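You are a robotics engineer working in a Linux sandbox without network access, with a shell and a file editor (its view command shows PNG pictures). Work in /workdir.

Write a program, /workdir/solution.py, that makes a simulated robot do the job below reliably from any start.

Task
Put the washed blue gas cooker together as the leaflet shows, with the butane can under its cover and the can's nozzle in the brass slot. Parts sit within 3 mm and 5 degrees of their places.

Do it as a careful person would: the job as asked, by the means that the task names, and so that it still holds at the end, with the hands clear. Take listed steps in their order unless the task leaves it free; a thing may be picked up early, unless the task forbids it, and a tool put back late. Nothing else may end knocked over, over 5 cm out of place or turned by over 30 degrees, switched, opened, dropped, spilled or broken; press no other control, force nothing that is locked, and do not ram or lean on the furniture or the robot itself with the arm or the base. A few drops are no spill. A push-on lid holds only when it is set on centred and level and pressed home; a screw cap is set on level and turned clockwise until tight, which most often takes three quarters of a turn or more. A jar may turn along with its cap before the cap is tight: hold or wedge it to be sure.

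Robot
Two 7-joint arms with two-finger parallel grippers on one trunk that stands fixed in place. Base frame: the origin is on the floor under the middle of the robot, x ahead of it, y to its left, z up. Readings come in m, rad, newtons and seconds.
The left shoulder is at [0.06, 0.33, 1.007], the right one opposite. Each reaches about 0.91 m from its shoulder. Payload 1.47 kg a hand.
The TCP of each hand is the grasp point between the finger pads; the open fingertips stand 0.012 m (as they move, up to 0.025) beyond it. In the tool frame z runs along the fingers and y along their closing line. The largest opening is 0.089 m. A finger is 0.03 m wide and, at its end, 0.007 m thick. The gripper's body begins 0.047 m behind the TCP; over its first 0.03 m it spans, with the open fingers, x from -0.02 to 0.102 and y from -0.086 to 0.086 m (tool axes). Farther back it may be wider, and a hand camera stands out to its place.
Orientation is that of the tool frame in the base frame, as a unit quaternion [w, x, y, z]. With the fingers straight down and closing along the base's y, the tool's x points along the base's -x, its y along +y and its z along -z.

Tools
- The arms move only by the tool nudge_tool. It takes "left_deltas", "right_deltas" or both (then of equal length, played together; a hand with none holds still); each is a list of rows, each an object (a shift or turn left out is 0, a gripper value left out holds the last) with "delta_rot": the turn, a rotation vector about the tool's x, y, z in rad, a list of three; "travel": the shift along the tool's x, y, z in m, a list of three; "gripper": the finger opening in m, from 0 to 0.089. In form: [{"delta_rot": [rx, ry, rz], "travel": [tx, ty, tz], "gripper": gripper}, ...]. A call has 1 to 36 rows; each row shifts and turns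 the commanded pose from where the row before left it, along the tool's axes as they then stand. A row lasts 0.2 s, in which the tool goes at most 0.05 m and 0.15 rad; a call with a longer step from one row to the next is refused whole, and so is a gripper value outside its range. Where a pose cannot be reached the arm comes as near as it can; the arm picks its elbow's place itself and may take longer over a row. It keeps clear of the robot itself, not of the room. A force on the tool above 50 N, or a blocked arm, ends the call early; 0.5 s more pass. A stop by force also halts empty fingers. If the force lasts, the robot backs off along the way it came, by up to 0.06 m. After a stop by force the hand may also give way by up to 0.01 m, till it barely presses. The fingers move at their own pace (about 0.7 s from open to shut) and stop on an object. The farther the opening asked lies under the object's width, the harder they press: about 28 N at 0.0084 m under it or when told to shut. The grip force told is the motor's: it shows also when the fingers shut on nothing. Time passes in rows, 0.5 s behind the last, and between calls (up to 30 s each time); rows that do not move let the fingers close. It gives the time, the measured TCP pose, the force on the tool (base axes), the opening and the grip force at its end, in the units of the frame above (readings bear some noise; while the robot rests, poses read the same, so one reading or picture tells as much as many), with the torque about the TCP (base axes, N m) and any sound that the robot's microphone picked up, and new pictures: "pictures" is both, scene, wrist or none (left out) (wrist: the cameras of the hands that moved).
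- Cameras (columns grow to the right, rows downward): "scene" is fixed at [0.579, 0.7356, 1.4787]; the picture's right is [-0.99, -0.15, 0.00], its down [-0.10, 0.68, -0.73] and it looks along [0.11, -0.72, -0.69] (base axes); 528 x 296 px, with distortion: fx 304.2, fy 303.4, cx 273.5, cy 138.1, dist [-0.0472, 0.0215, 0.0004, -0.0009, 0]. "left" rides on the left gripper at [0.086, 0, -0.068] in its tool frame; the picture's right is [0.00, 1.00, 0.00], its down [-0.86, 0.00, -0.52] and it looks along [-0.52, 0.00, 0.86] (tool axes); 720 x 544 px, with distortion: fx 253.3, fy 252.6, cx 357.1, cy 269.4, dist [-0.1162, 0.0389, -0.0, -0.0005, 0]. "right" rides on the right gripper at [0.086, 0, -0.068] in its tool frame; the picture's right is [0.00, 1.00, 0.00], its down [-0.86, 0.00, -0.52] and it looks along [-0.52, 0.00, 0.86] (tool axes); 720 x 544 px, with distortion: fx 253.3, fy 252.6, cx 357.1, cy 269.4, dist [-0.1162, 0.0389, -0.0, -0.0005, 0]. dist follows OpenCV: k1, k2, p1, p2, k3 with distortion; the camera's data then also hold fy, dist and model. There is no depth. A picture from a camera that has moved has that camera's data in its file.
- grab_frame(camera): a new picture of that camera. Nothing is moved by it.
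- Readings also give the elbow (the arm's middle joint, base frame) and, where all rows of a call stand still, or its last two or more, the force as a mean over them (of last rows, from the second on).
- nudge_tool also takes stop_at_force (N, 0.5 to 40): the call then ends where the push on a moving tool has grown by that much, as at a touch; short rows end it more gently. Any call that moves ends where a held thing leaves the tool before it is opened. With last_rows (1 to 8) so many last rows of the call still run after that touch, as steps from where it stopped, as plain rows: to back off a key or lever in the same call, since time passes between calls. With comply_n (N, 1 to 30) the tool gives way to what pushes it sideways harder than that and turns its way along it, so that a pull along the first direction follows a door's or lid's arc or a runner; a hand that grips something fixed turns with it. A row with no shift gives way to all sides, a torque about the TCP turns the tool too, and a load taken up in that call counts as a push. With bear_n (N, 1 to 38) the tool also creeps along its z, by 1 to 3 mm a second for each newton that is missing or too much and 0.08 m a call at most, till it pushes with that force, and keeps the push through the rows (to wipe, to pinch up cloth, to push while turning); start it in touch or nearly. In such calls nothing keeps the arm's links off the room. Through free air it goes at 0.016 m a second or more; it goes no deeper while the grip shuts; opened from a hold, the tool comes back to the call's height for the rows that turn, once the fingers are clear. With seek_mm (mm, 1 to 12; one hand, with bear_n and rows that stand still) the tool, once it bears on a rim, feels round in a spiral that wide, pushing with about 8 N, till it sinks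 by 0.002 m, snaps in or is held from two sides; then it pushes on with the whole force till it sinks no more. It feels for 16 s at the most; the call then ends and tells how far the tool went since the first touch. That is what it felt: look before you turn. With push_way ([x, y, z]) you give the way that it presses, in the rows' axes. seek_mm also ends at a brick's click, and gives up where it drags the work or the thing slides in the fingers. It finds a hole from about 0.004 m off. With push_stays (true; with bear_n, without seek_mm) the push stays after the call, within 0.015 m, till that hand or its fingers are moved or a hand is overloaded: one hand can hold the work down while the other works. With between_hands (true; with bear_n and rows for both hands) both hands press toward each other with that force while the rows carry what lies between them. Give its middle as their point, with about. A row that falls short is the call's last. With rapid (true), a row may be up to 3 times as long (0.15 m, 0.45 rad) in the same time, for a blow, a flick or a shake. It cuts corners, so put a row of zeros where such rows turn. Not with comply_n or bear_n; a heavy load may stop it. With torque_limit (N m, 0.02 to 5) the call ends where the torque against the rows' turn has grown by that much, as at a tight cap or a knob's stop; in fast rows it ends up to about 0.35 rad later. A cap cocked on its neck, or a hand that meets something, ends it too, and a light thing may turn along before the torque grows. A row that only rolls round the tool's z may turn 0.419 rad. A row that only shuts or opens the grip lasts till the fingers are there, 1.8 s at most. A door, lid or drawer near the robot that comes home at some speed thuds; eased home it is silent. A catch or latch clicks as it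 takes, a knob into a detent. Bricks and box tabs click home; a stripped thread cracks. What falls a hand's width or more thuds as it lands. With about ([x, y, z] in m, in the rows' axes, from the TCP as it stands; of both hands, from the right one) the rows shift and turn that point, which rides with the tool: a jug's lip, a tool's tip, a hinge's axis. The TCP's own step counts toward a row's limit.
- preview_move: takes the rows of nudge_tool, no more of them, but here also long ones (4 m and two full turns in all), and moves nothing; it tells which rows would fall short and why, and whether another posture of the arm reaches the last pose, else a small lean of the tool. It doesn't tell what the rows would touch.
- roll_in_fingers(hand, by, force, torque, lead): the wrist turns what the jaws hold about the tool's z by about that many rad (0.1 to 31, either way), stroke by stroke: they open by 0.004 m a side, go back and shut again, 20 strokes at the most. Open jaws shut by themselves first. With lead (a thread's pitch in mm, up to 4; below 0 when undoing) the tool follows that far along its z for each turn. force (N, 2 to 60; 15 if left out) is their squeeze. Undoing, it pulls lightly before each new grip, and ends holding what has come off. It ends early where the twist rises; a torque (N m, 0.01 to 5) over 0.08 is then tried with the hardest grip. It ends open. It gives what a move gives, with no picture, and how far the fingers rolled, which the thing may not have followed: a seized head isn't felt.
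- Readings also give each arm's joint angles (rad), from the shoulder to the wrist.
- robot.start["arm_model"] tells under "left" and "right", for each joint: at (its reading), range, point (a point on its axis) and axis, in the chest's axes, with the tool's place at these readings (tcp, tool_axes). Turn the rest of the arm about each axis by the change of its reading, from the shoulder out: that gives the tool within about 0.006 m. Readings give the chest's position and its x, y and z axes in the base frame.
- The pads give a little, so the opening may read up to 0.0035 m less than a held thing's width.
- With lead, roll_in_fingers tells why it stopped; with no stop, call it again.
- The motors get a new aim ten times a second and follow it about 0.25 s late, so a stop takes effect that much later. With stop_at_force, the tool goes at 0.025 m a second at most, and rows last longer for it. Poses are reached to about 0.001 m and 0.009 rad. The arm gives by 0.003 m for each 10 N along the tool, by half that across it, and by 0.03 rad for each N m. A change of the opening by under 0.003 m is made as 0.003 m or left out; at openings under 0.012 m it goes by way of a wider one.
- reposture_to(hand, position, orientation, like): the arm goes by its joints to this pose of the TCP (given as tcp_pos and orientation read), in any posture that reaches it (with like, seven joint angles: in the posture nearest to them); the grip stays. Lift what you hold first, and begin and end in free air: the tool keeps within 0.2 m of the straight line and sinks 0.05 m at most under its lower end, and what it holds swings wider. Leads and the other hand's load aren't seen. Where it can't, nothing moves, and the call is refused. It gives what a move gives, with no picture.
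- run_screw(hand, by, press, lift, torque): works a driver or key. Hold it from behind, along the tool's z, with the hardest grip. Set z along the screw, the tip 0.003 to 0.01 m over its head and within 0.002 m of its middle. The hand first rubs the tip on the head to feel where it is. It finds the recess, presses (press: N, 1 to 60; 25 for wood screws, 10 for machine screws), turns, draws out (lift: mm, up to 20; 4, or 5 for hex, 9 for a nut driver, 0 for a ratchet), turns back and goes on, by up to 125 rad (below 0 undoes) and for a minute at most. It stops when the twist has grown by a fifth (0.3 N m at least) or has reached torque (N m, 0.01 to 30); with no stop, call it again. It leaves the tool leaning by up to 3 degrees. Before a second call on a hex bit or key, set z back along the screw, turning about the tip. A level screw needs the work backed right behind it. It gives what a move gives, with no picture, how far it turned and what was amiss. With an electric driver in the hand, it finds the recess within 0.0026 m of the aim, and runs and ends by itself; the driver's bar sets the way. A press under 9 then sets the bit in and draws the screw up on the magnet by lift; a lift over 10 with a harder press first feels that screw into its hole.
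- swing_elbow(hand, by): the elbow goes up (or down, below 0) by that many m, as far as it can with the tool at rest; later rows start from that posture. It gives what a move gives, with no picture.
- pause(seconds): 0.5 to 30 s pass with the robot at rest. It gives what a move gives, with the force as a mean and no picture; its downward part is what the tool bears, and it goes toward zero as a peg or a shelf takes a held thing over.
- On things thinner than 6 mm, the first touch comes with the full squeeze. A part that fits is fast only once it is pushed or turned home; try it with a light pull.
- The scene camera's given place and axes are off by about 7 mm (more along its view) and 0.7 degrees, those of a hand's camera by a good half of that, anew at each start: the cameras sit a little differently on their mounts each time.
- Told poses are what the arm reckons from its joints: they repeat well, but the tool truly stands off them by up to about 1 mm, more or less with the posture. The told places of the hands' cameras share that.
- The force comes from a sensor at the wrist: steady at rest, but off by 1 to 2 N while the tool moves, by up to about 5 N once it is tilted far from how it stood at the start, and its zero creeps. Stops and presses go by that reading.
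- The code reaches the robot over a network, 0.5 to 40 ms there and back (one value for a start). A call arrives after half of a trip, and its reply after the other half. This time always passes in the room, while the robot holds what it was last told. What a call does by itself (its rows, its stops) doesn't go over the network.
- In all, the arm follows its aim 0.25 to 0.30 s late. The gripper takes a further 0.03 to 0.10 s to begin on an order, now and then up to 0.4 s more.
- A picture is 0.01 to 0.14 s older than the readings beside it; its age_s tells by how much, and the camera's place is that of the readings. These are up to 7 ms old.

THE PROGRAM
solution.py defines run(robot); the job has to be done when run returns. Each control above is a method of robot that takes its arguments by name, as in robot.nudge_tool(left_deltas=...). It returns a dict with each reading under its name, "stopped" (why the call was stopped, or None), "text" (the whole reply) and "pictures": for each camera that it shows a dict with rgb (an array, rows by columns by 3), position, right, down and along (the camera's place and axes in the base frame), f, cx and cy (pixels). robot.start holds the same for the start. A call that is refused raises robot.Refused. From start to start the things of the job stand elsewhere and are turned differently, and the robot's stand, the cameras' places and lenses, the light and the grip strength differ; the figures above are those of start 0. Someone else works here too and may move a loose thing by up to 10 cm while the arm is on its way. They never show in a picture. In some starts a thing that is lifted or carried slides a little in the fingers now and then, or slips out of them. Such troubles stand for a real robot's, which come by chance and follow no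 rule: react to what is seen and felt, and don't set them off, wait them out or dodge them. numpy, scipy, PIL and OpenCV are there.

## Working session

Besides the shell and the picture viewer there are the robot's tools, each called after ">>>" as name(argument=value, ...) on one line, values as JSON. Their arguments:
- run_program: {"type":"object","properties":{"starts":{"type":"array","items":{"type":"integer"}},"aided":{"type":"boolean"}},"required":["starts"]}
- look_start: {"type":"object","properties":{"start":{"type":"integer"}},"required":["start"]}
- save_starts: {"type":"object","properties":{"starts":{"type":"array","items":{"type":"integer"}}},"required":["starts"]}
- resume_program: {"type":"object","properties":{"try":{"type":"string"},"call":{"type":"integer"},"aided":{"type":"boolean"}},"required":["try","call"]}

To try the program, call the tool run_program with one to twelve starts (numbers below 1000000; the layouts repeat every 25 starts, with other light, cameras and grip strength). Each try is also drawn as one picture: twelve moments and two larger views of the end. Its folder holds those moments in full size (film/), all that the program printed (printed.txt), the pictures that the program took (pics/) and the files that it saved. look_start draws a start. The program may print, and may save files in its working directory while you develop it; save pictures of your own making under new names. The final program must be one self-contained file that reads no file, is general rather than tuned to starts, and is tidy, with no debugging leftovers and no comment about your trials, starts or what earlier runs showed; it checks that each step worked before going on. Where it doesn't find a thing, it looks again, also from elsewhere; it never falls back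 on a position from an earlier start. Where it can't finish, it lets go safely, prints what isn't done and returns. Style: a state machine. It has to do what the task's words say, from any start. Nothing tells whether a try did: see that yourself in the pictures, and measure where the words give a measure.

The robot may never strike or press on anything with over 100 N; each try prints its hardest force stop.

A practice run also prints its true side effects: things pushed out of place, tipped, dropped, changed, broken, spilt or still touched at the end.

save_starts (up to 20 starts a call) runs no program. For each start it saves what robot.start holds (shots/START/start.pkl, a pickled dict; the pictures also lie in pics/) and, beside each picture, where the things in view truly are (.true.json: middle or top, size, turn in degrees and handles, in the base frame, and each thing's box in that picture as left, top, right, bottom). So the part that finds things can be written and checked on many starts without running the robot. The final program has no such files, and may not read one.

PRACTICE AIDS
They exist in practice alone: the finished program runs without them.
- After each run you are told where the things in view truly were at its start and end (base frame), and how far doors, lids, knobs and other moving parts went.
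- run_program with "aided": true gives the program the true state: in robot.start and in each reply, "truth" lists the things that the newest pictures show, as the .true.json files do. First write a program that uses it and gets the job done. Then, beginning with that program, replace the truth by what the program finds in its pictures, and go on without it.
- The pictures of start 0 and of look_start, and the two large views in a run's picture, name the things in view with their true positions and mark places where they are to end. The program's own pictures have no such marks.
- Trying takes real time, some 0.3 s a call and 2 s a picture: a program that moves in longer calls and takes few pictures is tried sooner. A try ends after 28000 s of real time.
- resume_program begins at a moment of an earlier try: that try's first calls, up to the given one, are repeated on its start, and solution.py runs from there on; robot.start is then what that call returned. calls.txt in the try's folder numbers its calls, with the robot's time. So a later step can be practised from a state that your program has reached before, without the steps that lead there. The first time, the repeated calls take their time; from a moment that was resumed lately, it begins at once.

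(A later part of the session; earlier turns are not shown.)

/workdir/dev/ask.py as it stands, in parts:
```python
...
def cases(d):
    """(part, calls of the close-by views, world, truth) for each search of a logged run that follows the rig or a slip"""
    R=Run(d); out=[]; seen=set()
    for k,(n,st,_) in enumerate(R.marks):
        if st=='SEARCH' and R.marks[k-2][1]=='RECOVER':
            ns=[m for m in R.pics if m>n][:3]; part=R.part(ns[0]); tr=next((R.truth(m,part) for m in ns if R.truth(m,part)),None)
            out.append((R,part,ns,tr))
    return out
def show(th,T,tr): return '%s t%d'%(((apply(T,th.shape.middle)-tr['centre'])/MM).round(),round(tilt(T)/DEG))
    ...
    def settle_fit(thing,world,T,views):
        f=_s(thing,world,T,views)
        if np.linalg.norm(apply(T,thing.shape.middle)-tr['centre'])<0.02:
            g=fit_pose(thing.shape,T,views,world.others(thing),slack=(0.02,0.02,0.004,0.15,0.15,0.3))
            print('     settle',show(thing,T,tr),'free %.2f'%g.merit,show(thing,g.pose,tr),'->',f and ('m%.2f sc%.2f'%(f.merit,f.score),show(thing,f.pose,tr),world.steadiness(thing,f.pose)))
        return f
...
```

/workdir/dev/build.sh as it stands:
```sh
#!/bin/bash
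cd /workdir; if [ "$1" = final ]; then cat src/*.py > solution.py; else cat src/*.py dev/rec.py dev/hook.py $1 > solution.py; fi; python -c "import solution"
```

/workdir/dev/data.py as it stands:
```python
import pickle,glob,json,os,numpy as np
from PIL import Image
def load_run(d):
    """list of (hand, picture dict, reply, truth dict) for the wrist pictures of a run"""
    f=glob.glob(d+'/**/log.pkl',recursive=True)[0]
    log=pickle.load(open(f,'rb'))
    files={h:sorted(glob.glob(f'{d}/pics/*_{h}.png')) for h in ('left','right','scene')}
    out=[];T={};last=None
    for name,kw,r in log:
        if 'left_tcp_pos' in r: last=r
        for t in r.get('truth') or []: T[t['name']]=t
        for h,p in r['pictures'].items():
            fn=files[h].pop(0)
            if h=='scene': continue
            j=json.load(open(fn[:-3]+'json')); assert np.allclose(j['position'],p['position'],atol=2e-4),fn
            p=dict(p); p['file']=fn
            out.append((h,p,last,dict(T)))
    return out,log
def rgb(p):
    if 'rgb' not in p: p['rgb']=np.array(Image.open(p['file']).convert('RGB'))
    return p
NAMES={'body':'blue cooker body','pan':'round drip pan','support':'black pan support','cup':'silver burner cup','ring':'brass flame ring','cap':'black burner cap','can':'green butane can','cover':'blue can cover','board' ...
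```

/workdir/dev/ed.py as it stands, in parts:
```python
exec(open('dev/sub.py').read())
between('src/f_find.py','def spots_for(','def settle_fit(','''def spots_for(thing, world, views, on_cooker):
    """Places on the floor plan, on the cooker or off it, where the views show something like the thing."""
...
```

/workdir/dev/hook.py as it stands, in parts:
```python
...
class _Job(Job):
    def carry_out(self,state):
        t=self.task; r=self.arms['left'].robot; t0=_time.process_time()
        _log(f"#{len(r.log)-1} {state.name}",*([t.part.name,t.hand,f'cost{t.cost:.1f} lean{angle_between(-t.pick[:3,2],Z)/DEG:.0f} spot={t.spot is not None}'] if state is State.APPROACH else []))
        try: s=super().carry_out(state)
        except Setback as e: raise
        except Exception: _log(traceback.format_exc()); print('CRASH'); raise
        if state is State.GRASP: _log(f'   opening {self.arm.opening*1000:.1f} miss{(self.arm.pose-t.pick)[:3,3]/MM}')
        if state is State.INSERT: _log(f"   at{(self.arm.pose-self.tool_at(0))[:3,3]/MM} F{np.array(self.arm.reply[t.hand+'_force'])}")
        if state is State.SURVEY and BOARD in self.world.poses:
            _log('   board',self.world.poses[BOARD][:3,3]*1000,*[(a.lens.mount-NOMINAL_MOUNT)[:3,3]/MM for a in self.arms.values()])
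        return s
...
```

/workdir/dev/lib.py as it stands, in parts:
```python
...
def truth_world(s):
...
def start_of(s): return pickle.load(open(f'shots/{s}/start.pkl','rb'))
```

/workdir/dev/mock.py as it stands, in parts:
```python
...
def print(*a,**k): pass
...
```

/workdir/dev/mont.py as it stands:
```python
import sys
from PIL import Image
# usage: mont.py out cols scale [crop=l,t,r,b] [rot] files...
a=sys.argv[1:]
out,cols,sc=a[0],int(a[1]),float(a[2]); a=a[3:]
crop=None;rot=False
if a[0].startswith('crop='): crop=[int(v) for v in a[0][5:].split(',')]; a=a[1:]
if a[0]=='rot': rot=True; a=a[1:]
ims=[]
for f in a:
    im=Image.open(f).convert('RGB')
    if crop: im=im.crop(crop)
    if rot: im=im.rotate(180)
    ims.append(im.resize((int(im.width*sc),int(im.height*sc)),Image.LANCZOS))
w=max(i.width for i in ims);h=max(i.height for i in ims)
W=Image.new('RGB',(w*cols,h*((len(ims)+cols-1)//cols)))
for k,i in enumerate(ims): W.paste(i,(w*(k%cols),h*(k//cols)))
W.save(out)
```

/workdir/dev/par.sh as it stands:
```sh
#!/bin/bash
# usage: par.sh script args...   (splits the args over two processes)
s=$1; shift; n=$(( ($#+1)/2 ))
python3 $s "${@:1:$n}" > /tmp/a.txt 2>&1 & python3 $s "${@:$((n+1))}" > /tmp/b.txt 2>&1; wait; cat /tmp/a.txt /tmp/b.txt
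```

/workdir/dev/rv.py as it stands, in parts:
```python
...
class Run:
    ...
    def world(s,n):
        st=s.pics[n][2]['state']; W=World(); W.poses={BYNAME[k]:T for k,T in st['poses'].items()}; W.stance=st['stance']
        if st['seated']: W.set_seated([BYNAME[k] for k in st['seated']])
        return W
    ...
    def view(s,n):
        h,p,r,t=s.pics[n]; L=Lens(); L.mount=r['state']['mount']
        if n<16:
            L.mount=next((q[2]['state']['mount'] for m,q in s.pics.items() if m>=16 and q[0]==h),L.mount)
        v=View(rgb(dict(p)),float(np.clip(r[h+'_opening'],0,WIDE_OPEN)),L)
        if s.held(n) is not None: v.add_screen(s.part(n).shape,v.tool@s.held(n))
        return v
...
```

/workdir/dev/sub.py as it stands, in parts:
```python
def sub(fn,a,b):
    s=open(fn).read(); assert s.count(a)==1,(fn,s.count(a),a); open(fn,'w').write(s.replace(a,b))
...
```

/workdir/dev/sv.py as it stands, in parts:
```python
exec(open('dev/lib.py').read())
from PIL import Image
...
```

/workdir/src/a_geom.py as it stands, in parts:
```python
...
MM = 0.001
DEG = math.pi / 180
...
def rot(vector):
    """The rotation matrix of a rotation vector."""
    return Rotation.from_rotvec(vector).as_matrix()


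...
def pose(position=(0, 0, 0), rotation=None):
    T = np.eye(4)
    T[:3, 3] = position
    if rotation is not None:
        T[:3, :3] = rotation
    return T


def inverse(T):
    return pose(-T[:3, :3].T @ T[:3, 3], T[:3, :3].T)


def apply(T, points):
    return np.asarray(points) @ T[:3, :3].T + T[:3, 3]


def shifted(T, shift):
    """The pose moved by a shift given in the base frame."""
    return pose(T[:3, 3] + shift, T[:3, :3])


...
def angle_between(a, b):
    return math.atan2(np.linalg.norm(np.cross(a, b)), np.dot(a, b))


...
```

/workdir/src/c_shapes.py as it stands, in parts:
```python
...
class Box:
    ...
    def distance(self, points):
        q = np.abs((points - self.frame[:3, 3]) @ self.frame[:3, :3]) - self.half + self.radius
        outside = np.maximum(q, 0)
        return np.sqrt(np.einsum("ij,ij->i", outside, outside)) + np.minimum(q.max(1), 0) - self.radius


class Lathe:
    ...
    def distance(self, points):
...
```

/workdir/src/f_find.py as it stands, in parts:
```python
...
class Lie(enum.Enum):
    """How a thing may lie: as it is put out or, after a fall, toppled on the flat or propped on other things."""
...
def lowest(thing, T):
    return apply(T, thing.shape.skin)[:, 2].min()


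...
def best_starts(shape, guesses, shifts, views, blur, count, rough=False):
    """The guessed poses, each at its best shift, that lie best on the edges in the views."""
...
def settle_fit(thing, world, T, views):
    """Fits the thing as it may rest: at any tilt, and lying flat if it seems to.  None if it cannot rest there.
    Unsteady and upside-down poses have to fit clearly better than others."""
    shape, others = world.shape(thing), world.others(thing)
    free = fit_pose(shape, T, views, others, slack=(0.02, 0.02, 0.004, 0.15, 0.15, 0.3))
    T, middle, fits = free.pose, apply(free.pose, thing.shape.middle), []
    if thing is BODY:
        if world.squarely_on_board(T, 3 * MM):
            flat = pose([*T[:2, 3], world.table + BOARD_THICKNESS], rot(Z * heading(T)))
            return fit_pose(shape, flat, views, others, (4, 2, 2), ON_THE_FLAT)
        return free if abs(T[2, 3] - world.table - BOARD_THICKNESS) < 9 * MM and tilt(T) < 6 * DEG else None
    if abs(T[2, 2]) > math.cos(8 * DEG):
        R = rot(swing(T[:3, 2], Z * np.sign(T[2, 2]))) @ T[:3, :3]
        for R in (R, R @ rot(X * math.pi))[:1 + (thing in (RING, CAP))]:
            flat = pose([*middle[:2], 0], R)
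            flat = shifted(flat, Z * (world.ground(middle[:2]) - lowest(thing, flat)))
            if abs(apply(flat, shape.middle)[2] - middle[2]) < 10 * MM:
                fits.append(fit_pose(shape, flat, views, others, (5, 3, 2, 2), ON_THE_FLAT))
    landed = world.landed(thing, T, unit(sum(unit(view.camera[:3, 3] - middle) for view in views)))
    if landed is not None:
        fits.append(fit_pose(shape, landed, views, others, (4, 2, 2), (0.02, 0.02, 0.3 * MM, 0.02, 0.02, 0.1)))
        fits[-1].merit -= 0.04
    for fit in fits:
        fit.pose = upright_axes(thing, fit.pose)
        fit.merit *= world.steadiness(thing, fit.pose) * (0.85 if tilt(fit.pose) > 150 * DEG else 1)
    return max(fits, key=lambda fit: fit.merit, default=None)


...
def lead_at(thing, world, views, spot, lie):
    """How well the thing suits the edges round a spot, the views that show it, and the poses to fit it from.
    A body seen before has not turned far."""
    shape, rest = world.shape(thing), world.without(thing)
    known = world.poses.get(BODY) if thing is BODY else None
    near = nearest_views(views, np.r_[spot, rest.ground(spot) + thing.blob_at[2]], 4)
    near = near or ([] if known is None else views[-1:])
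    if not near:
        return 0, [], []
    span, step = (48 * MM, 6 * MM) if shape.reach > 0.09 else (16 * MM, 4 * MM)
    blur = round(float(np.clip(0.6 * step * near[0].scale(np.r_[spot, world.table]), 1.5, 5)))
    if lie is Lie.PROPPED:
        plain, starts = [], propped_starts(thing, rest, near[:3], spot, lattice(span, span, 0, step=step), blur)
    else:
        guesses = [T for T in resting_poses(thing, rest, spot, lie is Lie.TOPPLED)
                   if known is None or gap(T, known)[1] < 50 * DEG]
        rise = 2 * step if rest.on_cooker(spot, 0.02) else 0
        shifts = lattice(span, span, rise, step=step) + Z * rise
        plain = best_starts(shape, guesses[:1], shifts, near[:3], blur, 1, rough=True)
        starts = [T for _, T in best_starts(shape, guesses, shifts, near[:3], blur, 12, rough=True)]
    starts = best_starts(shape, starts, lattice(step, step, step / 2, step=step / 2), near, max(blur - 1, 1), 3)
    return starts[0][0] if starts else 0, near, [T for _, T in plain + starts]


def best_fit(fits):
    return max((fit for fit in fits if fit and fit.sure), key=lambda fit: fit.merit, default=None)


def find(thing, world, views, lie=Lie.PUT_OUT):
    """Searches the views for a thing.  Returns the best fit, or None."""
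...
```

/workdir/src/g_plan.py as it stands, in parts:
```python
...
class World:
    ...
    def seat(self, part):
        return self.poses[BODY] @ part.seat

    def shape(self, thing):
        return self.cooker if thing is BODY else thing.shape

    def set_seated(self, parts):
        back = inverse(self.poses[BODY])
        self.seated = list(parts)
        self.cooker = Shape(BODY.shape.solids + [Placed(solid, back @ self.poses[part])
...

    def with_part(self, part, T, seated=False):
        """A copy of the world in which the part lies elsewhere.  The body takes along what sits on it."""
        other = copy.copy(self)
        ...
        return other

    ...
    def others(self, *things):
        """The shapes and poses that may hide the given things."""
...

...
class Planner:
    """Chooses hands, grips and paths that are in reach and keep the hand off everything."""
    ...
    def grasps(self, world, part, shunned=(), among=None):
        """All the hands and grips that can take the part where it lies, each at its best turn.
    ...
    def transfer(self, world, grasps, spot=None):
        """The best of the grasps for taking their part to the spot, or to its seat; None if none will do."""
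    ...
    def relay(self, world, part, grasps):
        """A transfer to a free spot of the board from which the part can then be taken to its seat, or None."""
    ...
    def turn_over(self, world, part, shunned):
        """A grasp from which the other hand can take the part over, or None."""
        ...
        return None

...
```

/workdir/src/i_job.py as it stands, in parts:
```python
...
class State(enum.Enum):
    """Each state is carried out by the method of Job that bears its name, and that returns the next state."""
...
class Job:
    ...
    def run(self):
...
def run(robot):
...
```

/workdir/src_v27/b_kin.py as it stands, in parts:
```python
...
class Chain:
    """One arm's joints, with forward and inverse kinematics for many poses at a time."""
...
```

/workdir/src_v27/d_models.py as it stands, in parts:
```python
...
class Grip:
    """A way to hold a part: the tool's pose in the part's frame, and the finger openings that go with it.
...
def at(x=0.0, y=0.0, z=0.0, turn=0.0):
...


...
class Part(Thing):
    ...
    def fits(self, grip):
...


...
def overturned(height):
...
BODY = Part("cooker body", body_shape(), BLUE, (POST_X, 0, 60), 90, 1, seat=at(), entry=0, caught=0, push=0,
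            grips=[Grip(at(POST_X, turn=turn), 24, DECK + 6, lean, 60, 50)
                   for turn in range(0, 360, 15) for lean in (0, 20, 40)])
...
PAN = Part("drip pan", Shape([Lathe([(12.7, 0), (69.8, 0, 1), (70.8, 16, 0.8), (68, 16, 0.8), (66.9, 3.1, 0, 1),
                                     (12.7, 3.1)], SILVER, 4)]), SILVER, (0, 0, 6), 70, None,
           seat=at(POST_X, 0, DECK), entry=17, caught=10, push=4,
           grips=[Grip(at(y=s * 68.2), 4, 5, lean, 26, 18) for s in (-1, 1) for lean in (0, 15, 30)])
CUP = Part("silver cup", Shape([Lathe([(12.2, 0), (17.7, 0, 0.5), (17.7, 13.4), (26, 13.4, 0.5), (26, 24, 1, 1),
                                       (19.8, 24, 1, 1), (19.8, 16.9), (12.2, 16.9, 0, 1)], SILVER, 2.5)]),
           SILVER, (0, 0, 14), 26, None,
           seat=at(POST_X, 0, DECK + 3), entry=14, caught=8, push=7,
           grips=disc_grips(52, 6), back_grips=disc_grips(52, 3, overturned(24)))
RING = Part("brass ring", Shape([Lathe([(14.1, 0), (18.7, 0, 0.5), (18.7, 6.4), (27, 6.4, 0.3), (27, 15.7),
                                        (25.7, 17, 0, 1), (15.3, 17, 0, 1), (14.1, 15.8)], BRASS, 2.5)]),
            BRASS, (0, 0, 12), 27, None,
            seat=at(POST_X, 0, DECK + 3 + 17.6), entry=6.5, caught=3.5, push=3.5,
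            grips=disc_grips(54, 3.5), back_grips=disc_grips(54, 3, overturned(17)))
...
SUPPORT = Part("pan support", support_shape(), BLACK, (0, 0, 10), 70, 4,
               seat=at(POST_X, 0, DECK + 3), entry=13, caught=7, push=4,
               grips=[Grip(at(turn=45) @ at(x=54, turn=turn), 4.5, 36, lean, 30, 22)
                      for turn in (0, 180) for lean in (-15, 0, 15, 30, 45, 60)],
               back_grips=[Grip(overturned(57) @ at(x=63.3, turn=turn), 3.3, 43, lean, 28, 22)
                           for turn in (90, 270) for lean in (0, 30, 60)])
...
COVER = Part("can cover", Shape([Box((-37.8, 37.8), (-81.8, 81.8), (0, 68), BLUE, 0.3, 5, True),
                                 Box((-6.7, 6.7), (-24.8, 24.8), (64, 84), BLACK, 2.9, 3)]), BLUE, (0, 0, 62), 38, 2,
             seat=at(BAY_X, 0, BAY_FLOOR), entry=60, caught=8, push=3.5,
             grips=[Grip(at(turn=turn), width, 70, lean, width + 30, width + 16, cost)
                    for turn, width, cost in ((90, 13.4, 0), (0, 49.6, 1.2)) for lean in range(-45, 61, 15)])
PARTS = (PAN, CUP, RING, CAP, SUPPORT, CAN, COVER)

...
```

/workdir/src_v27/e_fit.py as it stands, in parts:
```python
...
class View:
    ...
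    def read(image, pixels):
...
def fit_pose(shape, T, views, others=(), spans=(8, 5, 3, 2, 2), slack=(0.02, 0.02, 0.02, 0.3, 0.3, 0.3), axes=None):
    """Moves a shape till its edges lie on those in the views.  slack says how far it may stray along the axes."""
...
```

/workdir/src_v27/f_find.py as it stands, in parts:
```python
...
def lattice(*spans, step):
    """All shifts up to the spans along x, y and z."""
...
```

```bash
cd /workdir && python - <<'EOF'
exec(open('dev/sub.py').read())
sub('src/f_find.py','''        fits[-1].merit -= 0.04
''','''        fits[-1].merit -= 0.04
    fits.append(free)
    free.merit -= 0.08
''')
EOF
cat > dev/ask3.py <<'EOF'
exec(open('dev/ask.py').read())
import cProfile,pstats
R,part,ns,tr=cases('runs/043_start3005')[-1]
W=R.world(ns[-1]); vs=[R.view(n) for n in ns]
cProfile.run('find(part,W,vs,Lie.PROPPED)','/tmp/p'); pstats.Stats('/tmp/p').sort_stats('cumtime').print_stats(14)
EOF
cat > dev/ask4.py <<'EOF'
exec(open('dev/ask.py').read())
out=[]
for d in sorted(glob.glob('runs/*/dev.log')):
    d=d[:-8]
    try:
        for k,(R,part,ns,tr) in enumerate(cases(d)):
            if part and len(ns)==3: print(d[5:],k,part.name,tr and (tr['centre'][2],tr['tilt']))
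    except Exception as e: pass
EOF
(python dev/ask3.py > /tmp/a.txt 2>&1 &  python dev/ask4.py > /tmp/b.txt 2>&1; wait; cat /tmp/a.txt | cut -c1-130; cat /tmp/b.txt)
```

```text
Fri Dec 25 06:02:27 2026    /tmp/p

         7327813 function calls (7247892 primitive calls) in 94.196 seconds

   Ordered by: cumulative time
   List reduced from 327 to 14 due to restriction <14>

   ncalls  tottime  percall  cumtime  percall filename:lineno(function)
        1    0.000    0.000   94.196   94.196 {built-in method builtins.exec}
        1    0.000    0.000   94.196   94.196 <string>:1(<module>)
        1    0.000    0.000   94.196   94.196 src/f_find.py:295(find)
80899/978    0.077    0.000   93.710    0.096 {built-in method builtins.sorted}
        6    0.000    0.000   93.710   15.618 src/f_find.py:303(<genexpr>)
        5    0.003    0.001   93.710   18.742 src/f_find.py:267(lead_at)
        5    0.045    0.009   89.246   17.849 src/f_find.py:257(propped_starts)
     7122    0.149    0.000   68.524    0.010 src/f_find.py:105(best_starts)
     8260    0.082    0.000   68.185    0.008 {built-in method builtins.sum}
    28780    0.100    0.000   68.090    0.002 src/f_find.py:109(<genexpr>)
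    20583    9.526    0.000   67.990    0.003 src/e_fit.py:89(evidence)
     7122   12.031    0.002   24.713    0.003 src/f_find.py:240(propped_poses)
   393358   21.915    0.000   21.915    0.000 {method 'reduce' of 'numpy.ufunc' objects}
    52607    0.835    0.000   21.277    0.000 src/e_fit.py:132(read)


013_start25 0 black cap (0.759, 0)
013_start25 1 can cover (0.794, 0)
013_start26 0 black cap (0.75, 12)
013_start26 1 black cap (0.759, 0)
013_start26 2 butane can (0.78, 90)
013_start29 0 black cap (0.759, 0)
013_start29 1 black cap (0.759, 0)
013_start32 0 drip pan (0.826, 0)
013_start32 1 brass ring (0.76, 0)
013_start32 2 black cap (0.759, 0)
013_start32 3 pan support (0.78, 0)
014_start42 0 pan support (0.78, 0)
015_start45 0 black cap (0.759, 180)
015_start45 1 black cap (0.759, 180)
015_start45 2 pan support (0.78, 0)
016_start46 0 drip pan (0.76, 0)
016_start56 0 black cap (0.759, 0)
024_start53 0 black cap (0.759, 180)
024_start53 1 can cover (0.794, 0)
024_start55 0 black cap (0.857, 0)
025_start49 0 brass ring (0.76, 0)
025_start49 1 brass ring (0.76, 0)
026_start1092 0 black cap (0.759, 0)
026_start1092 1 butane can (0.82, 0)
026_start1103 0 black cap (0.759, 0)
026_start1103 1 black cap (0.759, 0)
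027_start1092 0 can cover (0.794, 0)
027_start46 0 pan support (0.78, 0)
027_start46 1 pan support (0.78, 0)
027_start53 0 pan support (0.78, 0)
028_start26 0 butane can (0.78, 90)
028_start26 1 butane can (0.78, 90)
028_start26 2 butane can (0.78, 90)
028_start26 3 butane can (0.78, 90)
028_start51 0 brass ring (0.76, 0)
028_start51 1 can cover (0.794, 0)
028_start54 0 pan support (0.78, 0)
028_start54 1 can cover (0.794, 0)
028_start59 0 pan support (0.78, 0)
028_start59 1 can cover (0.794, 0)
031_start76 0 black cap (0.75, 11)
031_start76 1 pan support (0.78, 0)
031_start76 2 can cover (0.794, 0)
031_start76 3 can cover (0.794, 0)
031_start81 0 brass ring (0.769, 160)
034_start73 0 black cap (0.759, 0)
043_start3000 0 silver cup (0.069, 150)
043_start3001 0 drip pan (0.826, 0)
043_start3001 1 black cap (0.759, 0)
043_start3001 2 pan support (0.816, 94)
043_start3002 0 drip pan (0.826, 0)
043_start3002 1 brass ring (0.835, 35)
043_start3002 2 pan support (0.82, 52)
043_start3003 0 brass ring (0.84, 42)
043_start3004 0 drip pan (0.837, 12)
043_start3005 0 silver cup (0.833, 0)
043_start3005 1 pan support (0.856, 9)
043_start3005 2 can cover (0.793, 153)
```

```bash
cd /workdir && grep -E "find|APPROACH" runs/043_start3000/dev.log | tail -50 | grep -v None | cut -c1-150; python - <<'EOF'
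exec(open('dev/sub.py').read())
sub('src/d_models.py','''for lean in range(-45, 61, 15)])
''','''for lean in range(-45, 61, 15)],
             back_grips=[Grip(overturned(68) @ at(turn=90), 75.6, 28, lean, 88.5, 86) for lean in (-30, 0, 30)])
''')
EOF
cat > dev/pl.py <<'EOF'
exec(open('dev/lib.py').read())
def plan(P,W,part):
    g=P.grasps(W,part)
    for name,f in (('direct',lambda:P.transfer(W,g)),('relay',lambda:P.relay(W,part,g)),('turn',lambda:P.turn_over(W,part,()))):
        t=f()
        if t: return '%s%.0f'%(name[0],t.cost)
    return '--'
print([(round(g.width/MM),round(angle_between(-g.tool[:3,2],Z)/DEG)) for g in COVER.grips],len(COVER.back_grips))
for s in map(int,sys.argv[1:]):
    W0=truth_world(s); st=start_of(s); P=Planner({h:Chain(st,h) for h in('left','right')})
    for part,atts in ((COVER,{'back':rot(Y*153*DEG),'side':rot(Y*90*DEG),'end':rot(X*90*DEG)}),(SUPPORT,{'back':rot(X*math.pi),'side':rot(X*94*DEG)}),(CUP,{'back':rot(X*math.pi),'side':rot(X*60*DEG)})):
        W=copy.copy(W0); W.poses=dict(W0.poses); pre=PARTS[:PARTS.index(part)]
        for p in pre: W.poses[p]=W.seat(p)
        W.set_seated(pre)
        spot=(W.poses[part][:2,3]*0.8+0.2*W.poses[BODY][:2,3]) if part is not SUPPORT else W.poses[part][:2,3]
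        for name,R in atts.items():
            row=[]
            for a in range(0,360,60):
                T=pose([*(spot-(rot(Z*a*DEG)@R@part.shape.middle)[:2]),0],rot(Z*a*DEG)@R); T=shifted(T,Z*(0.752-lowest(part,T)))
                row.append(plan(P,W.with_part(part,T),part))
            print(s,part.name,name,*row,flush=True)
EOF
time dev/par.sh dev/pl.py 5 10
```

```text
   find silver cup (<Lie.PROPPED: 2>,) m0.48 s97 at[ 525.2 -320.2  777.2] err[ 359.2 -320.   708.4] yaw0.0 tilt88.8/150
#251 APPROACH silver cup left cost0.6 lean61 spot=False
   find silver cup (<Lie.TOPPLED: 1>,) m0.61 s59 at[ 658.1 -140.7  778.5] err[ 481.1 -135.7  721.5] yaw0.0 tilt0.0/150
   refind silver cup m0.61 s59 moved[132.9 179.5   1.3] err[ 481.1 -135.7  721.5] yaw0.0 tilt0.0/150
#257 APPROACH silver cup right cost1.1 lean15 spot=False
   find silver cup (<Lie.PROPPED: 2>,) m0.36 s320 at[ 636.7 -110.5  802.7] err[ 471.6 -106.1  734.9] yaw0.0 tilt84.2/150
   find silver cup (<Lie.PROPPED: 2>,) m0.46 s312 at[637.1 -92.5 802.4] err[472.  -88.5 734.7] yaw0.0 tilt83.8/151
   find silver cup (<Lie.PUT_OUT: 0>,) m0.44 s500 at[ 807.4 -227.4  775.1] err[ 640.1 -222.7  713.1] yaw0.0 tilt54.2/151
   find silver cup (<Lie.TOPPLED: 1>,) m0.42 s499 at[ 807.6 -229.4  774.6] err[ 640.4 -224.6  712.6] yaw0.0 tilt54.3/151
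   find silver cup (<Lie.PROPPED: 2>,) m0.39 s602 at[ 761.1 -104.1  804.3] err[572.1 -99.  735.1] yaw0.0 tilt90.9/151
   find silver cup (<Lie.TOPPLED: 1>,) m0.44 s500 at[ 807.2 -227.3  775.3] err[ 639.9 -222.6  713.4] yaw0.0 tilt54.2/151
   find silver cup (<Lie.PROPPED: 2>,) m0.39 s602 at[ 761.1 -104.1  804.3] err[572.1 -99.  735.1] yaw0.0 tilt90.9/151
   find silver cup (<Lie.PROPPED: 2>,) m0.38 s294 at[ 644.3 -101.3  801.9] err[479.2 -96.5 734.5] yaw0.0 tilt82.3/151
   find silver cup (<Lie.PUT_OUT: 0>,) m0.42 s496 at[ 808.2 -227.4  774.8] err[ 641.1 -222.7  712.6] yaw0.0 tilt55.3/151
   find silver cup (<Lie.TOPPLED: 1>,) m0.42 s496 at[ 808.2 -227.4  774.8] err[ 641.1 -222.7  712.6] yaw0.0 tilt55.3/151
   find silver cup (<Lie.PUT_OUT: 0>,) m0.42 s496 at[ 808.2 -227.4  774.8] err[ 641.1 -222.7  712.6] yaw0.0 tilt55.3/151
   find silver cup (<Lie.TOPPLED: 1>,) m0.42 s496 at[ 808.2 -227.4  774.8] err[ 641.1 -222.7  712.6] yaw0.0 tilt55.3/151
   find silver cup (<Lie.TOPPLED: 1>,) m0.49 s306 at[ 660.1 -104.3  805.1] err[471.1 -98.8 735.3] yaw0.0 tilt93.4/151
   find silver cup (<Lie.PROPPED: 2>,) m0.41 s270 at[ 645.2 -100.8  802.6] err[480.1 -96.2 735. ] yaw0.0 tilt83.0/151
   find silver cup (<Lie.TOPPLED: 1>,) m0.42 s596 at[ 761.3 -103.8  804.5] err[572.3 -98.7 736.3] yaw0.0 tilt90.8/151
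   find silver cup (<Lie.PROPPED: 2>,) m0.42 s598 at[ 761.3 -103.8  804.4] err[572.3 -98.6 736.2] yaw0.0 tilt90.7/151
   find silver cup (<Lie.TOPPLED: 1>,) m0.37 s312 at[873.1  10.9 774.4] err[686.1  16.1 699.7] yaw0.0 tilt124.2/151
   find silver cup (<Lie.PROPPED: 2>,) m0.35 s608 at[ 761.3 -105.   803.9] err[572.3 -99.8 735.7] yaw0.0 tilt90.7/151
Still running in the background as job /tmp/bash_jobs.1000/24a2d1835bb5 (pid 14562).
```

```bash
cat /tmp/a.txt /tmp/b.txt
```

```text
[(13, 45), (13, 30), (13, 15), (13, 0), (13, 15), (13, 30), (13, 45), (13, 60), (50, 45), (50, 30), (50, 15), (50, 0), (50, 15), (50, 30), (50, 45), (50, 60)] 3
5 can cover back t0 t0 t0 t0 t0 t0
5 can cover side -- d2 d2 d3 d1 d3
5 can cover end d0 t1 t0 d1 d1 d0
5 pan support back t0 t0 t0 t0 t0 t0
5 pan support side d0 t1 t0 d1 d0 d1
5 silver cup back -- -- -- -- -- --
[(13, 45), (13, 30), (13, 15), (13, 0), (13, 15), (13, 30), (13, 45), (13, 60), (50, 45), (50, 30), (50, 15), (50, 0), (50, 15), (50, 30), (50, 45), (50, 60)] 3
10 can cover back t0 t0 t0 -- t0 t0
10 can cover side -- -- d2 d2 d1 --
10 can cover end d1 t0 t0 d1 d0 d0
10 pan support back t0 t0 t0 t0 t0 t0
10 pan support side d2 t1 t0 d1 d1 d2
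10 silver cup back -- -- -- -- -- --
10 silver cup side d3 d3 d3 d2 d2 d3
```

```bash
cd /workdir && cat /tmp/a.txt | tail -1; cat > dev/pl2.py <<'EOF'
exec(open('dev/lib.py').read())
for s in (5,10,3):
    W0=truth_world(s); st=start_of(s); P=Planner({h:Chain(st,h) for h in('left','right')})
    for part in (CUP,RING):
        W=copy.copy(W0); W.poses=dict(W0.poses); pre=PARTS[:PARTS.index(part)]
        for p in pre: W.poses[p]=W.seat(p)
        W.set_seated(pre)
        for spot in (W0.poses[PAN][:2,3],W0.poses[part][:2,3]*0.8+0.2*W0.poses[BODY][:2,3]):
            T=pose([*spot,0],rot(X*math.pi)); T=shifted(T,Z*(0.752-lowest(part,T))); Wp=W.with_part(part,T)
            g=P.grasps(Wp,part,(),dict.fromkeys(P.chains,part.back_grips)); t=P.turn_over(Wp,part,())
            print(s,part.name,spot,len(part.back_grips),len(g),t and t.cost, 'body gap',BODY.shape.distance(apply(inverse(W.poses[BODY]),T[None,:3,3])))
EOF
python dev/pl2.py
```

```text
5 silver cup side -- -- -- -- d0 --
5 silver cup [0.735 0.125] 12 18 0.09008312659932141 body gap [0.105]
5 silver cup [ 0.534 -0.087] 12 0 None body gap [0.026]
5 brass ring [0.735 0.125] 12 18 0.09008309294728852 body gap [0.105]
5 brass ring [0.562 0.101] 12 24 8.21042854909636e-08 body gap [0.082]
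10 silver cup [0.734 0.238] 12 12 0.00027979804885258674 body gap [0.106]
10 silver cup [0.529 0.303] 12 0 None body gap [0.172]
10 brass ring [0.734 0.238] 12 12 0.00027529129270847653 body gap [0.106]
10 brass ring [0.564 0.23 ] 12 22 5.865556169351926e-08 body gap [0.095]
3 silver cup [0.68  0.213] 12 18 3.9791054621256076e-08 body gap [0.106]
3 silver cup [0.48  0.129] 12 24 5.3188546040480547e-08 body gap [0.037]
3 brass ring [0.68  0.213] 12 18 3.979003222377649e-08 body gap [0.106]
3 brass ring [0.547 0.249] 12 22 2.1849406995772068e-07 body gap [0.14]
```

```bash
cd /workdir && cat > dev/ask5.py <<'EOF'
exec(open('dev/ask.py').read())
for d in sys.argv[1:]:
    for k,(R,part,ns,tr) in enumerate(cases(d)):
        if part and len(ns)==3 and tr and tr['centre'][2]>0.5:
            W=R.world(ns[-1]); vs=[R.view(n) for n in ns]; t0=time.time()
            flat=best_fit(find(part,W,vs,lie) for lie in (Lie.PUT_OUT,Lie.TOPPLED))
            pr=None if flat and flat.merit>0.6 else find(part,W,vs,Lie.PROPPED)
            print(d[5:],part.name,'z%.3f t%d'%(tr['centre'][2],tr['tilt']),'|',*[f and '%.2f %s'%(f.merit,show(part,f.pose,tr)) for f in (flat,pr)],'%ds'%(time.time()-t0),flush=True)
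EOF
time dev/par.sh dev/ask5.py runs/013_start26 runs/015_start45 runs/024_start53 runs/043_start3001 runs/043_start3003 runs/013_start32 runs/031_start76 runs/031_start81 runs/043_start3002 runs/043_start3004 runs/043_start3005 runs/028_start51 > /tmp/out5.txt; cat /tmp/out5.txt
```

```text
013_start26 black cap z0.750 t12 | 0.72 [ 1. -1. -1.] t10 None 7s
013_start26 black cap z0.759 t0 | 0.71 [ 1. -0. -1.] t0 None 10s
013_start26 butane can z0.780 t90 | 0.67 [-0. -1. -0.] t90 None 2s
015_start45 black cap z0.759 t180 | 0.66 [ 0.  1. -0.] t180 None 8s
015_start45 black cap z0.759 t180 | 0.69 [-0.  0. -0.] t180 None 10s
015_start45 pan support z0.780 t0 | 0.84 [0. 0. 0.] t0 None 35s
024_start53 black cap z0.759 t180 | 0.64 [ 0.  0. -0.] t179 None 10s
024_start53 can cover z0.794 t0 | 0.75 [-0. -1.  0.] t0 None 14s
043_start3001 drip pan z0.826 t0 | None 0.76 [-0. -0. -0.] t0 32s
043_start3001 black cap z0.759 t0 | 0.76 [-0.  0. -0.] t0 None 11s
043_start3001 pan support z0.816 t94 | 0.80 [ 0. -0. -1.] t94 None 43s
043_start3003 brass ring z0.840 t42 | 0.39 [0. 1. 0.] t42 0.39 [0. 1. 0.] t42 8s
013_start32 drip pan z0.826 t0 | 0.87 [0. 1. 1.] t0 None 11s
013_start32 brass ring z0.760 t0 | 0.80 [-0.  1.  1.] t0 None 5s
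013_start32 black cap z0.759 t0 | 0.79 [-0.  1.  0.] t0 None 6s
013_start32 pan support z0.780 t0 | 0.84 [-0. -0.  1.] t0 None 38s
031_start76 black cap z0.750 t11 | 0.71 [-0.  2. -0.] t10 None 6s
031_start76 pan support z0.780 t0 | 0.82 [-0.  0.  0.] t0 None 27s
031_start76 can cover z0.794 t0 | 0.68 [-1.  0. -0.] t0 None 18s
031_start76 can cover z0.794 t0 | 0.81 [-0. -0. -0.] t0 None 11s
031_start81 brass ring z0.769 t160 | 0.56 [-1.  4. -5.] t19 0.57 [-1.  3. -2.] t28 14s
043_start3002 drip pan z0.826 t0 | 0.77 [-1.  0.  2.] t1 None 11s
043_start3002 brass ring z0.835 t35 | 0.53 [-0.  1.  2.] t36 0.53 [-0.  1.  2.] t36 16s
043_start3002 pan support z0.820 t52 | None 0.78 [-1. -1.  0.] t53 191s
043_start3004 drip pan z0.837 t12 | 0.41 [  0.  -2. -10.] t2 0.60 [-2. -0.  0.] t12 35s
043_start3005 silver cup z0.833 t0 | 0.70 [ 1.  1. -3.] t0 None 13s
043_start3005 pan support z0.856 t9 | 0.71 [-0.  0. -1.] t9 None 41s
043_start3005 can cover z0.793 t153 | None 0.61 [ 0. -1. -3.] t153 108s
028_start51 brass ring z0.760 t0 | 0.79 [1. 1. 1.] t0 None 3s
028_start51 can cover z0.794 t0 | 0.64 [ 1.  0. -0.] t0 None 6s
real	8m32.314s
user	12m48.358s
sys	0m1.981s
```

```bash
cd /workdir && grep -A60 SLIP runs/031_start81/dev.log | grep -vE "hop $|touch|cooker sc" | head -48 | cut -c1-150; python dev/ask.py runs/031_start81 0 TOPPLED PROPPED | cut -c1-170
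```

```text
   #88 SLIP z964.1 F[-0.5 -0.3  0. ] open4.4
Setback in CARRY: the part has left the hand.
#88 RECOVER
#94 PLAN
#94 SEARCH
   seating brass ring e1.06 m0.38 s26 off[-2.5 -1.6  0. ] err[  24.4 -360.4   77.8] yaw0.0 tilt0.1/160
   find brass ring (False,) m0.56 s452 at[604.5 406.  760. ] err[-0.5  3.  -1.6] yaw0.0 tilt29.0/160
   find brass ring (True,) m0.56 s452 at[604.5 406.  760. ] err[-0.5  3.  -1.6] yaw0.0 tilt29.0/160
#109 PLAN
#109 APPROACH brass ring left cost0.5 lean44 spot=False
   find brass ring () m0.51 s159 at[604.6 402.7 751.7] err[-1.4  3.7 -8.8] yaw0.0 tilt0.0/160
   refind brass ring m0.51 s159 moved[ 0.1 -3.3 -8.3] err[-1.4  3.7 -8.8] yaw0.0 tilt0.0/160
#115 PLAN
#115 APPROACH brass ring left cost0.9 lean15 spot=False
   find brass ring () m0.51 s318 at[604.7 402.7 751.7] err[-1.3  3.7 -8.8] yaw0.0 tilt0.0/160
   refind brass ring m0.51 s318 moved[0.2 0.1 0. ] err[-1.3  3.7 -8.8] yaw0.0 tilt0.0/160
#121 GRASP
   there sc0.33 s156 d[ 0.2 -0.1 -1.5]
   opening 54.1 miss[-0.2 -0.5  0.2]
#128 LIFT
   held m0.64 s125 change[-38.8  -0.2  28.4][ -1.  -26.7  -0.7] err[  6.   30.9 -48.2] yaw0.0 tilt26.8/160
#130 CARRY
   forced hop
   GLIDE FAILED None left [604.7 403.  819.2] [632.   43.6 956.7] [-0.3  0.5  0.1  1.8  0.2  1.  -2.2] [ 0.2  0.6  0.   1.4  0.8  1.3 -1.9]
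   held m0.53 s155 change[-0.3 -0.  -0.9][-0.  -4.4 -0. ] err[  2.2   6.2 -55.2] yaw0.0 tilt4.0/172
#137 ALIGN
   held m0.53 s155 change[ 0.3 -0.   0.2][0.  1.5 0. ] err[  1.4   2.6 -55.9] yaw0.0 tilt1.4/169
#139 INSERT
   at[ 0.7 -0.  17. ] F[-0.3  0.  -1.4]
#143 LOCATE
   held m0.48 s155 change[ 0.1 -0.  -0.6][-0.2 -2.3 -0.2] err[-23.3  10.8 -48.6] yaw0.0 tilt27.1/165
   held m0.44 s159 change[-3.3 -0.1 -0. ][-0.1 -7.2 -0.2] err[  1.8  -5.  -56.9] yaw0.0 tilt1.6/160
   refind cooker body m0.75 s1192 moved[-0.4 -0.2  0.2] err[-0.4  1.5 -0.1] yaw-0.2 tilt0.1/0
#151 CARRY
   held m0.51 s159 change[-0.4 -0.1 -0.4][-0.2 -2.4 -0.3] err[  0.7  -4.1 -56.8] yaw0.0 tilt2.3/161
#154 ALIGN
   held m0.53 s159 change[ 0.8  0.1 -0.9][ 0.2 -0.7  0.4] err[  0.5  -6.7 -55.7] yaw0.0 tilt0.7/158
#156 INSERT
   at[ 0.5  0.5 17. ] F[-0.2 -0.1 -1.3]
#160 ALIGN
   held m0.54 s159 change[ 0.4  0.  -0.2][0.2 0.3 0.3] err[  0.   -6.7 -55.7] yaw0.0 tilt0.5/158
#162 INSERT
   at[ 0.6  0.1 16.8] F[-0.2 -0.2 -1.5]
#166 LOCATE
   held m0.47 s159 change[ 2.5 -0.  -1. ][-0.1  2.1 -0.1] err[-23.2  10.6 -47.3] yaw0.0 tilt35.1/164
   held m0.48 s159 change[-5.5 -0.2  2.8][-0.6 -1.1 -0.8] err[  1.1  -5.2 -58.5] yaw0.0 tilt2.9/161
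   refind cooker body m0.77 s1196 moved[-0.5 -0.3  0.2] err[-0.4  1.7 -0. ] yaw-0.1 tilt0.1/0
#173 CARRY
brass ring [97, 103, 109] [0.606, 0.399, 0.769] 160
   TOPPLED [-2.  5.] 10.02 ['[ 0.  3. -3.] t30', '[ 0.  2. -2.] t15', '[-1.  3. -3.] t30']
   TOPPLED [-38.   1.] 2.40 ['[-36.  19.  -2.] t90', '[-48.  21.  -7.] t45', '[-39.  20.  -2.] t90']
   TOPPLED [34. -3.] 2.02 ['[17.  9. 12.] t120', '[43. 17. 10.] t120', '[39. 13.  8.] t90']
   TOPPLED [ 182. -443.] 3.85 ['[ 180. -438.   20.] t15', '[ 178. -427.   28.] t45', '[ 181. -429.   28.] t45']
   TOPPLED [  98. -315.] 5.54 ['[ 106. -297.   84.] t90', '[ 105. -300.   78.] t90', '[  84. -294.   67.] t45']
     settle [-2.  1. -9.] t0 free 0.64 [-1.  4. -5.] t19 -> ('m0.56 sc0.68', '[-1.  4. -5.] t19', 1.0)
     settle [ 0.  3. -3.] t30 free 0.61 [-1.  3. -2.] t29 -> ('m0.56 sc0.63', '[-1.  3. -2.] t29', 1.0)
     settle [ 0.  2. -2.] t15 free 0.61 [-0.  4. -4.] t20 -> ('m0.53 sc0.64', '[-0.  4. -4.] t20', 1.0)
     settle [-1.  3. -3.] t30 free 0.60 [-1.  2. -2.] t31 -> ('m0.56 sc0.63', '[-1.  2. -1.] t32', 1.0)
   PROPPED [-2.  5.] 10.04 ['[-1.  3. -2.] t25', '[ 0.  3. -2.] t30', '[-0.  2. -2.] t22']
   PROPPED [-38.   1.] 2.58 ['[-37.  11.   5.] t90', '[-35.  13.   5.] t84', '[-34.  19.   5.] t96']
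   PROPPED [34. -3.] 2.81 ['[15.  5. 17.] t69', '[13.  5. 17.] t69', '[19.  9. 16.] t111']
   PROPPED [ 182. -443.] 3.99 ['[ 191. -456.   26.] t90', '[ 201. -424.   37.] t84', '[ 201. -426.   37.] t96']
   PROPPED [  98. -315.] 5.05 ['[ 101. -307.   75.] t84', '[ 106. -303.   75.] t90', '[ 105. -302.   75.] t96']
     settle [-1.  3. -2.] t25 free 0.61 [-0.  3. -2.] t28 -> ('m0.56 sc0.64', '[-1.  3. -2.] t28', 1.0)
     settle [ 0.  3. -2.] t30 free 0.60 [-1.  3. -2.] t29 -> ('m0.56 sc0.64', '[-1.  3. -2.] t29', 1.0)
     settle [-0.  2. -2.] t22 free 0.61 [-1.  3. -2.] t28 -> ('m0.57 sc0.65', '[-1.  3. -2.] t28', 1.0)
```

```bash
cd /workdir && cat > dev/ask2.py <<'EOF'
exec(open('dev/ask.py').read())
for d,k in (('runs/031_start81',0),('runs/043_start3003',0),('runs/043_start3002',1),('runs/013_start26',0)):
    R,part,ns,tr=cases(d)[k]
    W=R.world(ns[-1]); vs=[R.view(n) for n in ns]
    f=find(part,W,vs); print(part.name,tr['tilt'],'%.2f %.2f'%(f.merit,f.score),show(part,f.pose,tr))
    for h in (20,23.4,28,34):
        T=f.pose@overturned(h); g=fit_pose(part.shape,T,vs,W.others(part),slack=(0.02,0.02,0.004,0.15,0.15,0.3)); s=settle_fit(part,W,T,vs)
        print('  ',h,'%.2f'%g.score,show(part,g.pose,tr),s and ('%.2f %.2f'%(s.merit,s.score),show(part,s.pose,tr)))
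EOF
python dev/ask2.py; python dev/mont.py v/a.png 3 0.7 runs/031_start81/pics/{097,103,109}_left.png 2>/dev/null || ls runs/031_start81/pics | head -30
```

```text
brass ring 160 0.56 0.68 [-1.  4. -5.] t19
   20 0.77 [-1.  2.  0.] t159 ('0.59 0.78', '[-1.  2. -0.] t158')
   23.4 0.78 [-1.  2.  0.] t158 ('0.59 0.77', '[-1.  2. -0.] t158')
   28 0.78 [-1.  2.  0.] t158 ('0.60 0.79', '[-1.  2. -0.] t158')
   34 0.50 [-1. -0.  5.] t148 ('0.30 0.53', '[-1. -0.  3.] t148')
brass ring 42 0.39 0.49 [0. 1. 0.] t42
   20 0.26 [-0.  4.  4.] t139 ('0.10 0.26', '[-0.  4.  4.] t139')
   23.4 0.25 [-1.  6.  5.] t146 ('0.10 0.25', '[-1.  6.  5.] t146')
   28 0.26 [-1. 10.  8.] t136 ('0.11 0.26', '[-1. 10.  8.] t136')
   34 0.27 [-2. 10.  9.] t133 ('0.12 0.27', '[-2. 10.  9.] t133')
brass ring 35 0.53 0.60 [-0.  1.  2.] t36
   20 0.34 [0. 5. 2.] t144 ('0.29 0.35', '[-0.  6.  2.] t143')
   23.4 0.41 [1. 4. 7.] t144 ('0.20 0.38', '[1. 4. 5.] t143')
   28 0.38 [3. 6. 7.] t131 ('0.19 0.36', '[ 2.  6. 10.] t132')
   34 0.34 [ 4.  6. 13.] t135 ('0.25 0.31', '[4. 7. 6.] t132')
black cap 12 0.72 0.82 [ 1. -1. -1.] t10
   20 0.69 [1. 0. 5.] t169 ('0.32 0.67', '[1. 0. 5.] t170')
   23.4 0.69 [1. 0. 5.] t170 ('0.31 0.66', '[1. 0. 5.] t170')
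   28 0.69 [1. 0. 5.] t169 ('0.31 0.66', '[1. 0. 5.] t170')
   34 0.71 [1. 0. 5.] t169 ('0.32 0.67', '[1. 0. 5.] t169')
000_left.json
000_left.png
000_right.json
000_right.png
000_scene.json
000_scene.png
004_left.json
004_left.png
006_left.json
006_left.png
009_left.json
009_left.png
013_right.json
013_right.png
016_right.json
016_right.png
019_right.json
019_right.png
025_left.json
025_left.png
032_left.json
032_left.png
037_left.json
037_left.png
044_left.json
044_left.png
047_left.json
047_left.png
058_left.json
058_left.png
```

```bash
cd /workdir && python - <<'EOF'
exec(open('dev/sub.py').read())
sub('src/f_find.py','''    starts = best_starts(shape, starts, lattice(step, step, step / 2, step=step / 2), near, max(blur - 1, 1), 3)
    return starts[0][0] if starts else 0, near, [T for _, T in plain + starts]
''','''    starts = best_starts(shape, starts, lattice(step, step, step / 2, step=step / 2), near, max(blur - 1, 1), 3)
    flipped = [T @ overturned(2 * thing.blob_at[2] / MM) for _, T in starts[:1] if lie is not Lie.PUT_OUT]
    return starts[0][0] if starts else 0, near, [T for _, T in plain + starts] + flipped
''')
sub('dev/hook.py','if state is State.INSERT: _log','if state is State.INSERT and self.held is not None: _log')
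EOF
dev/build.sh dev/x_askew.py
```

```text
(no output)
```

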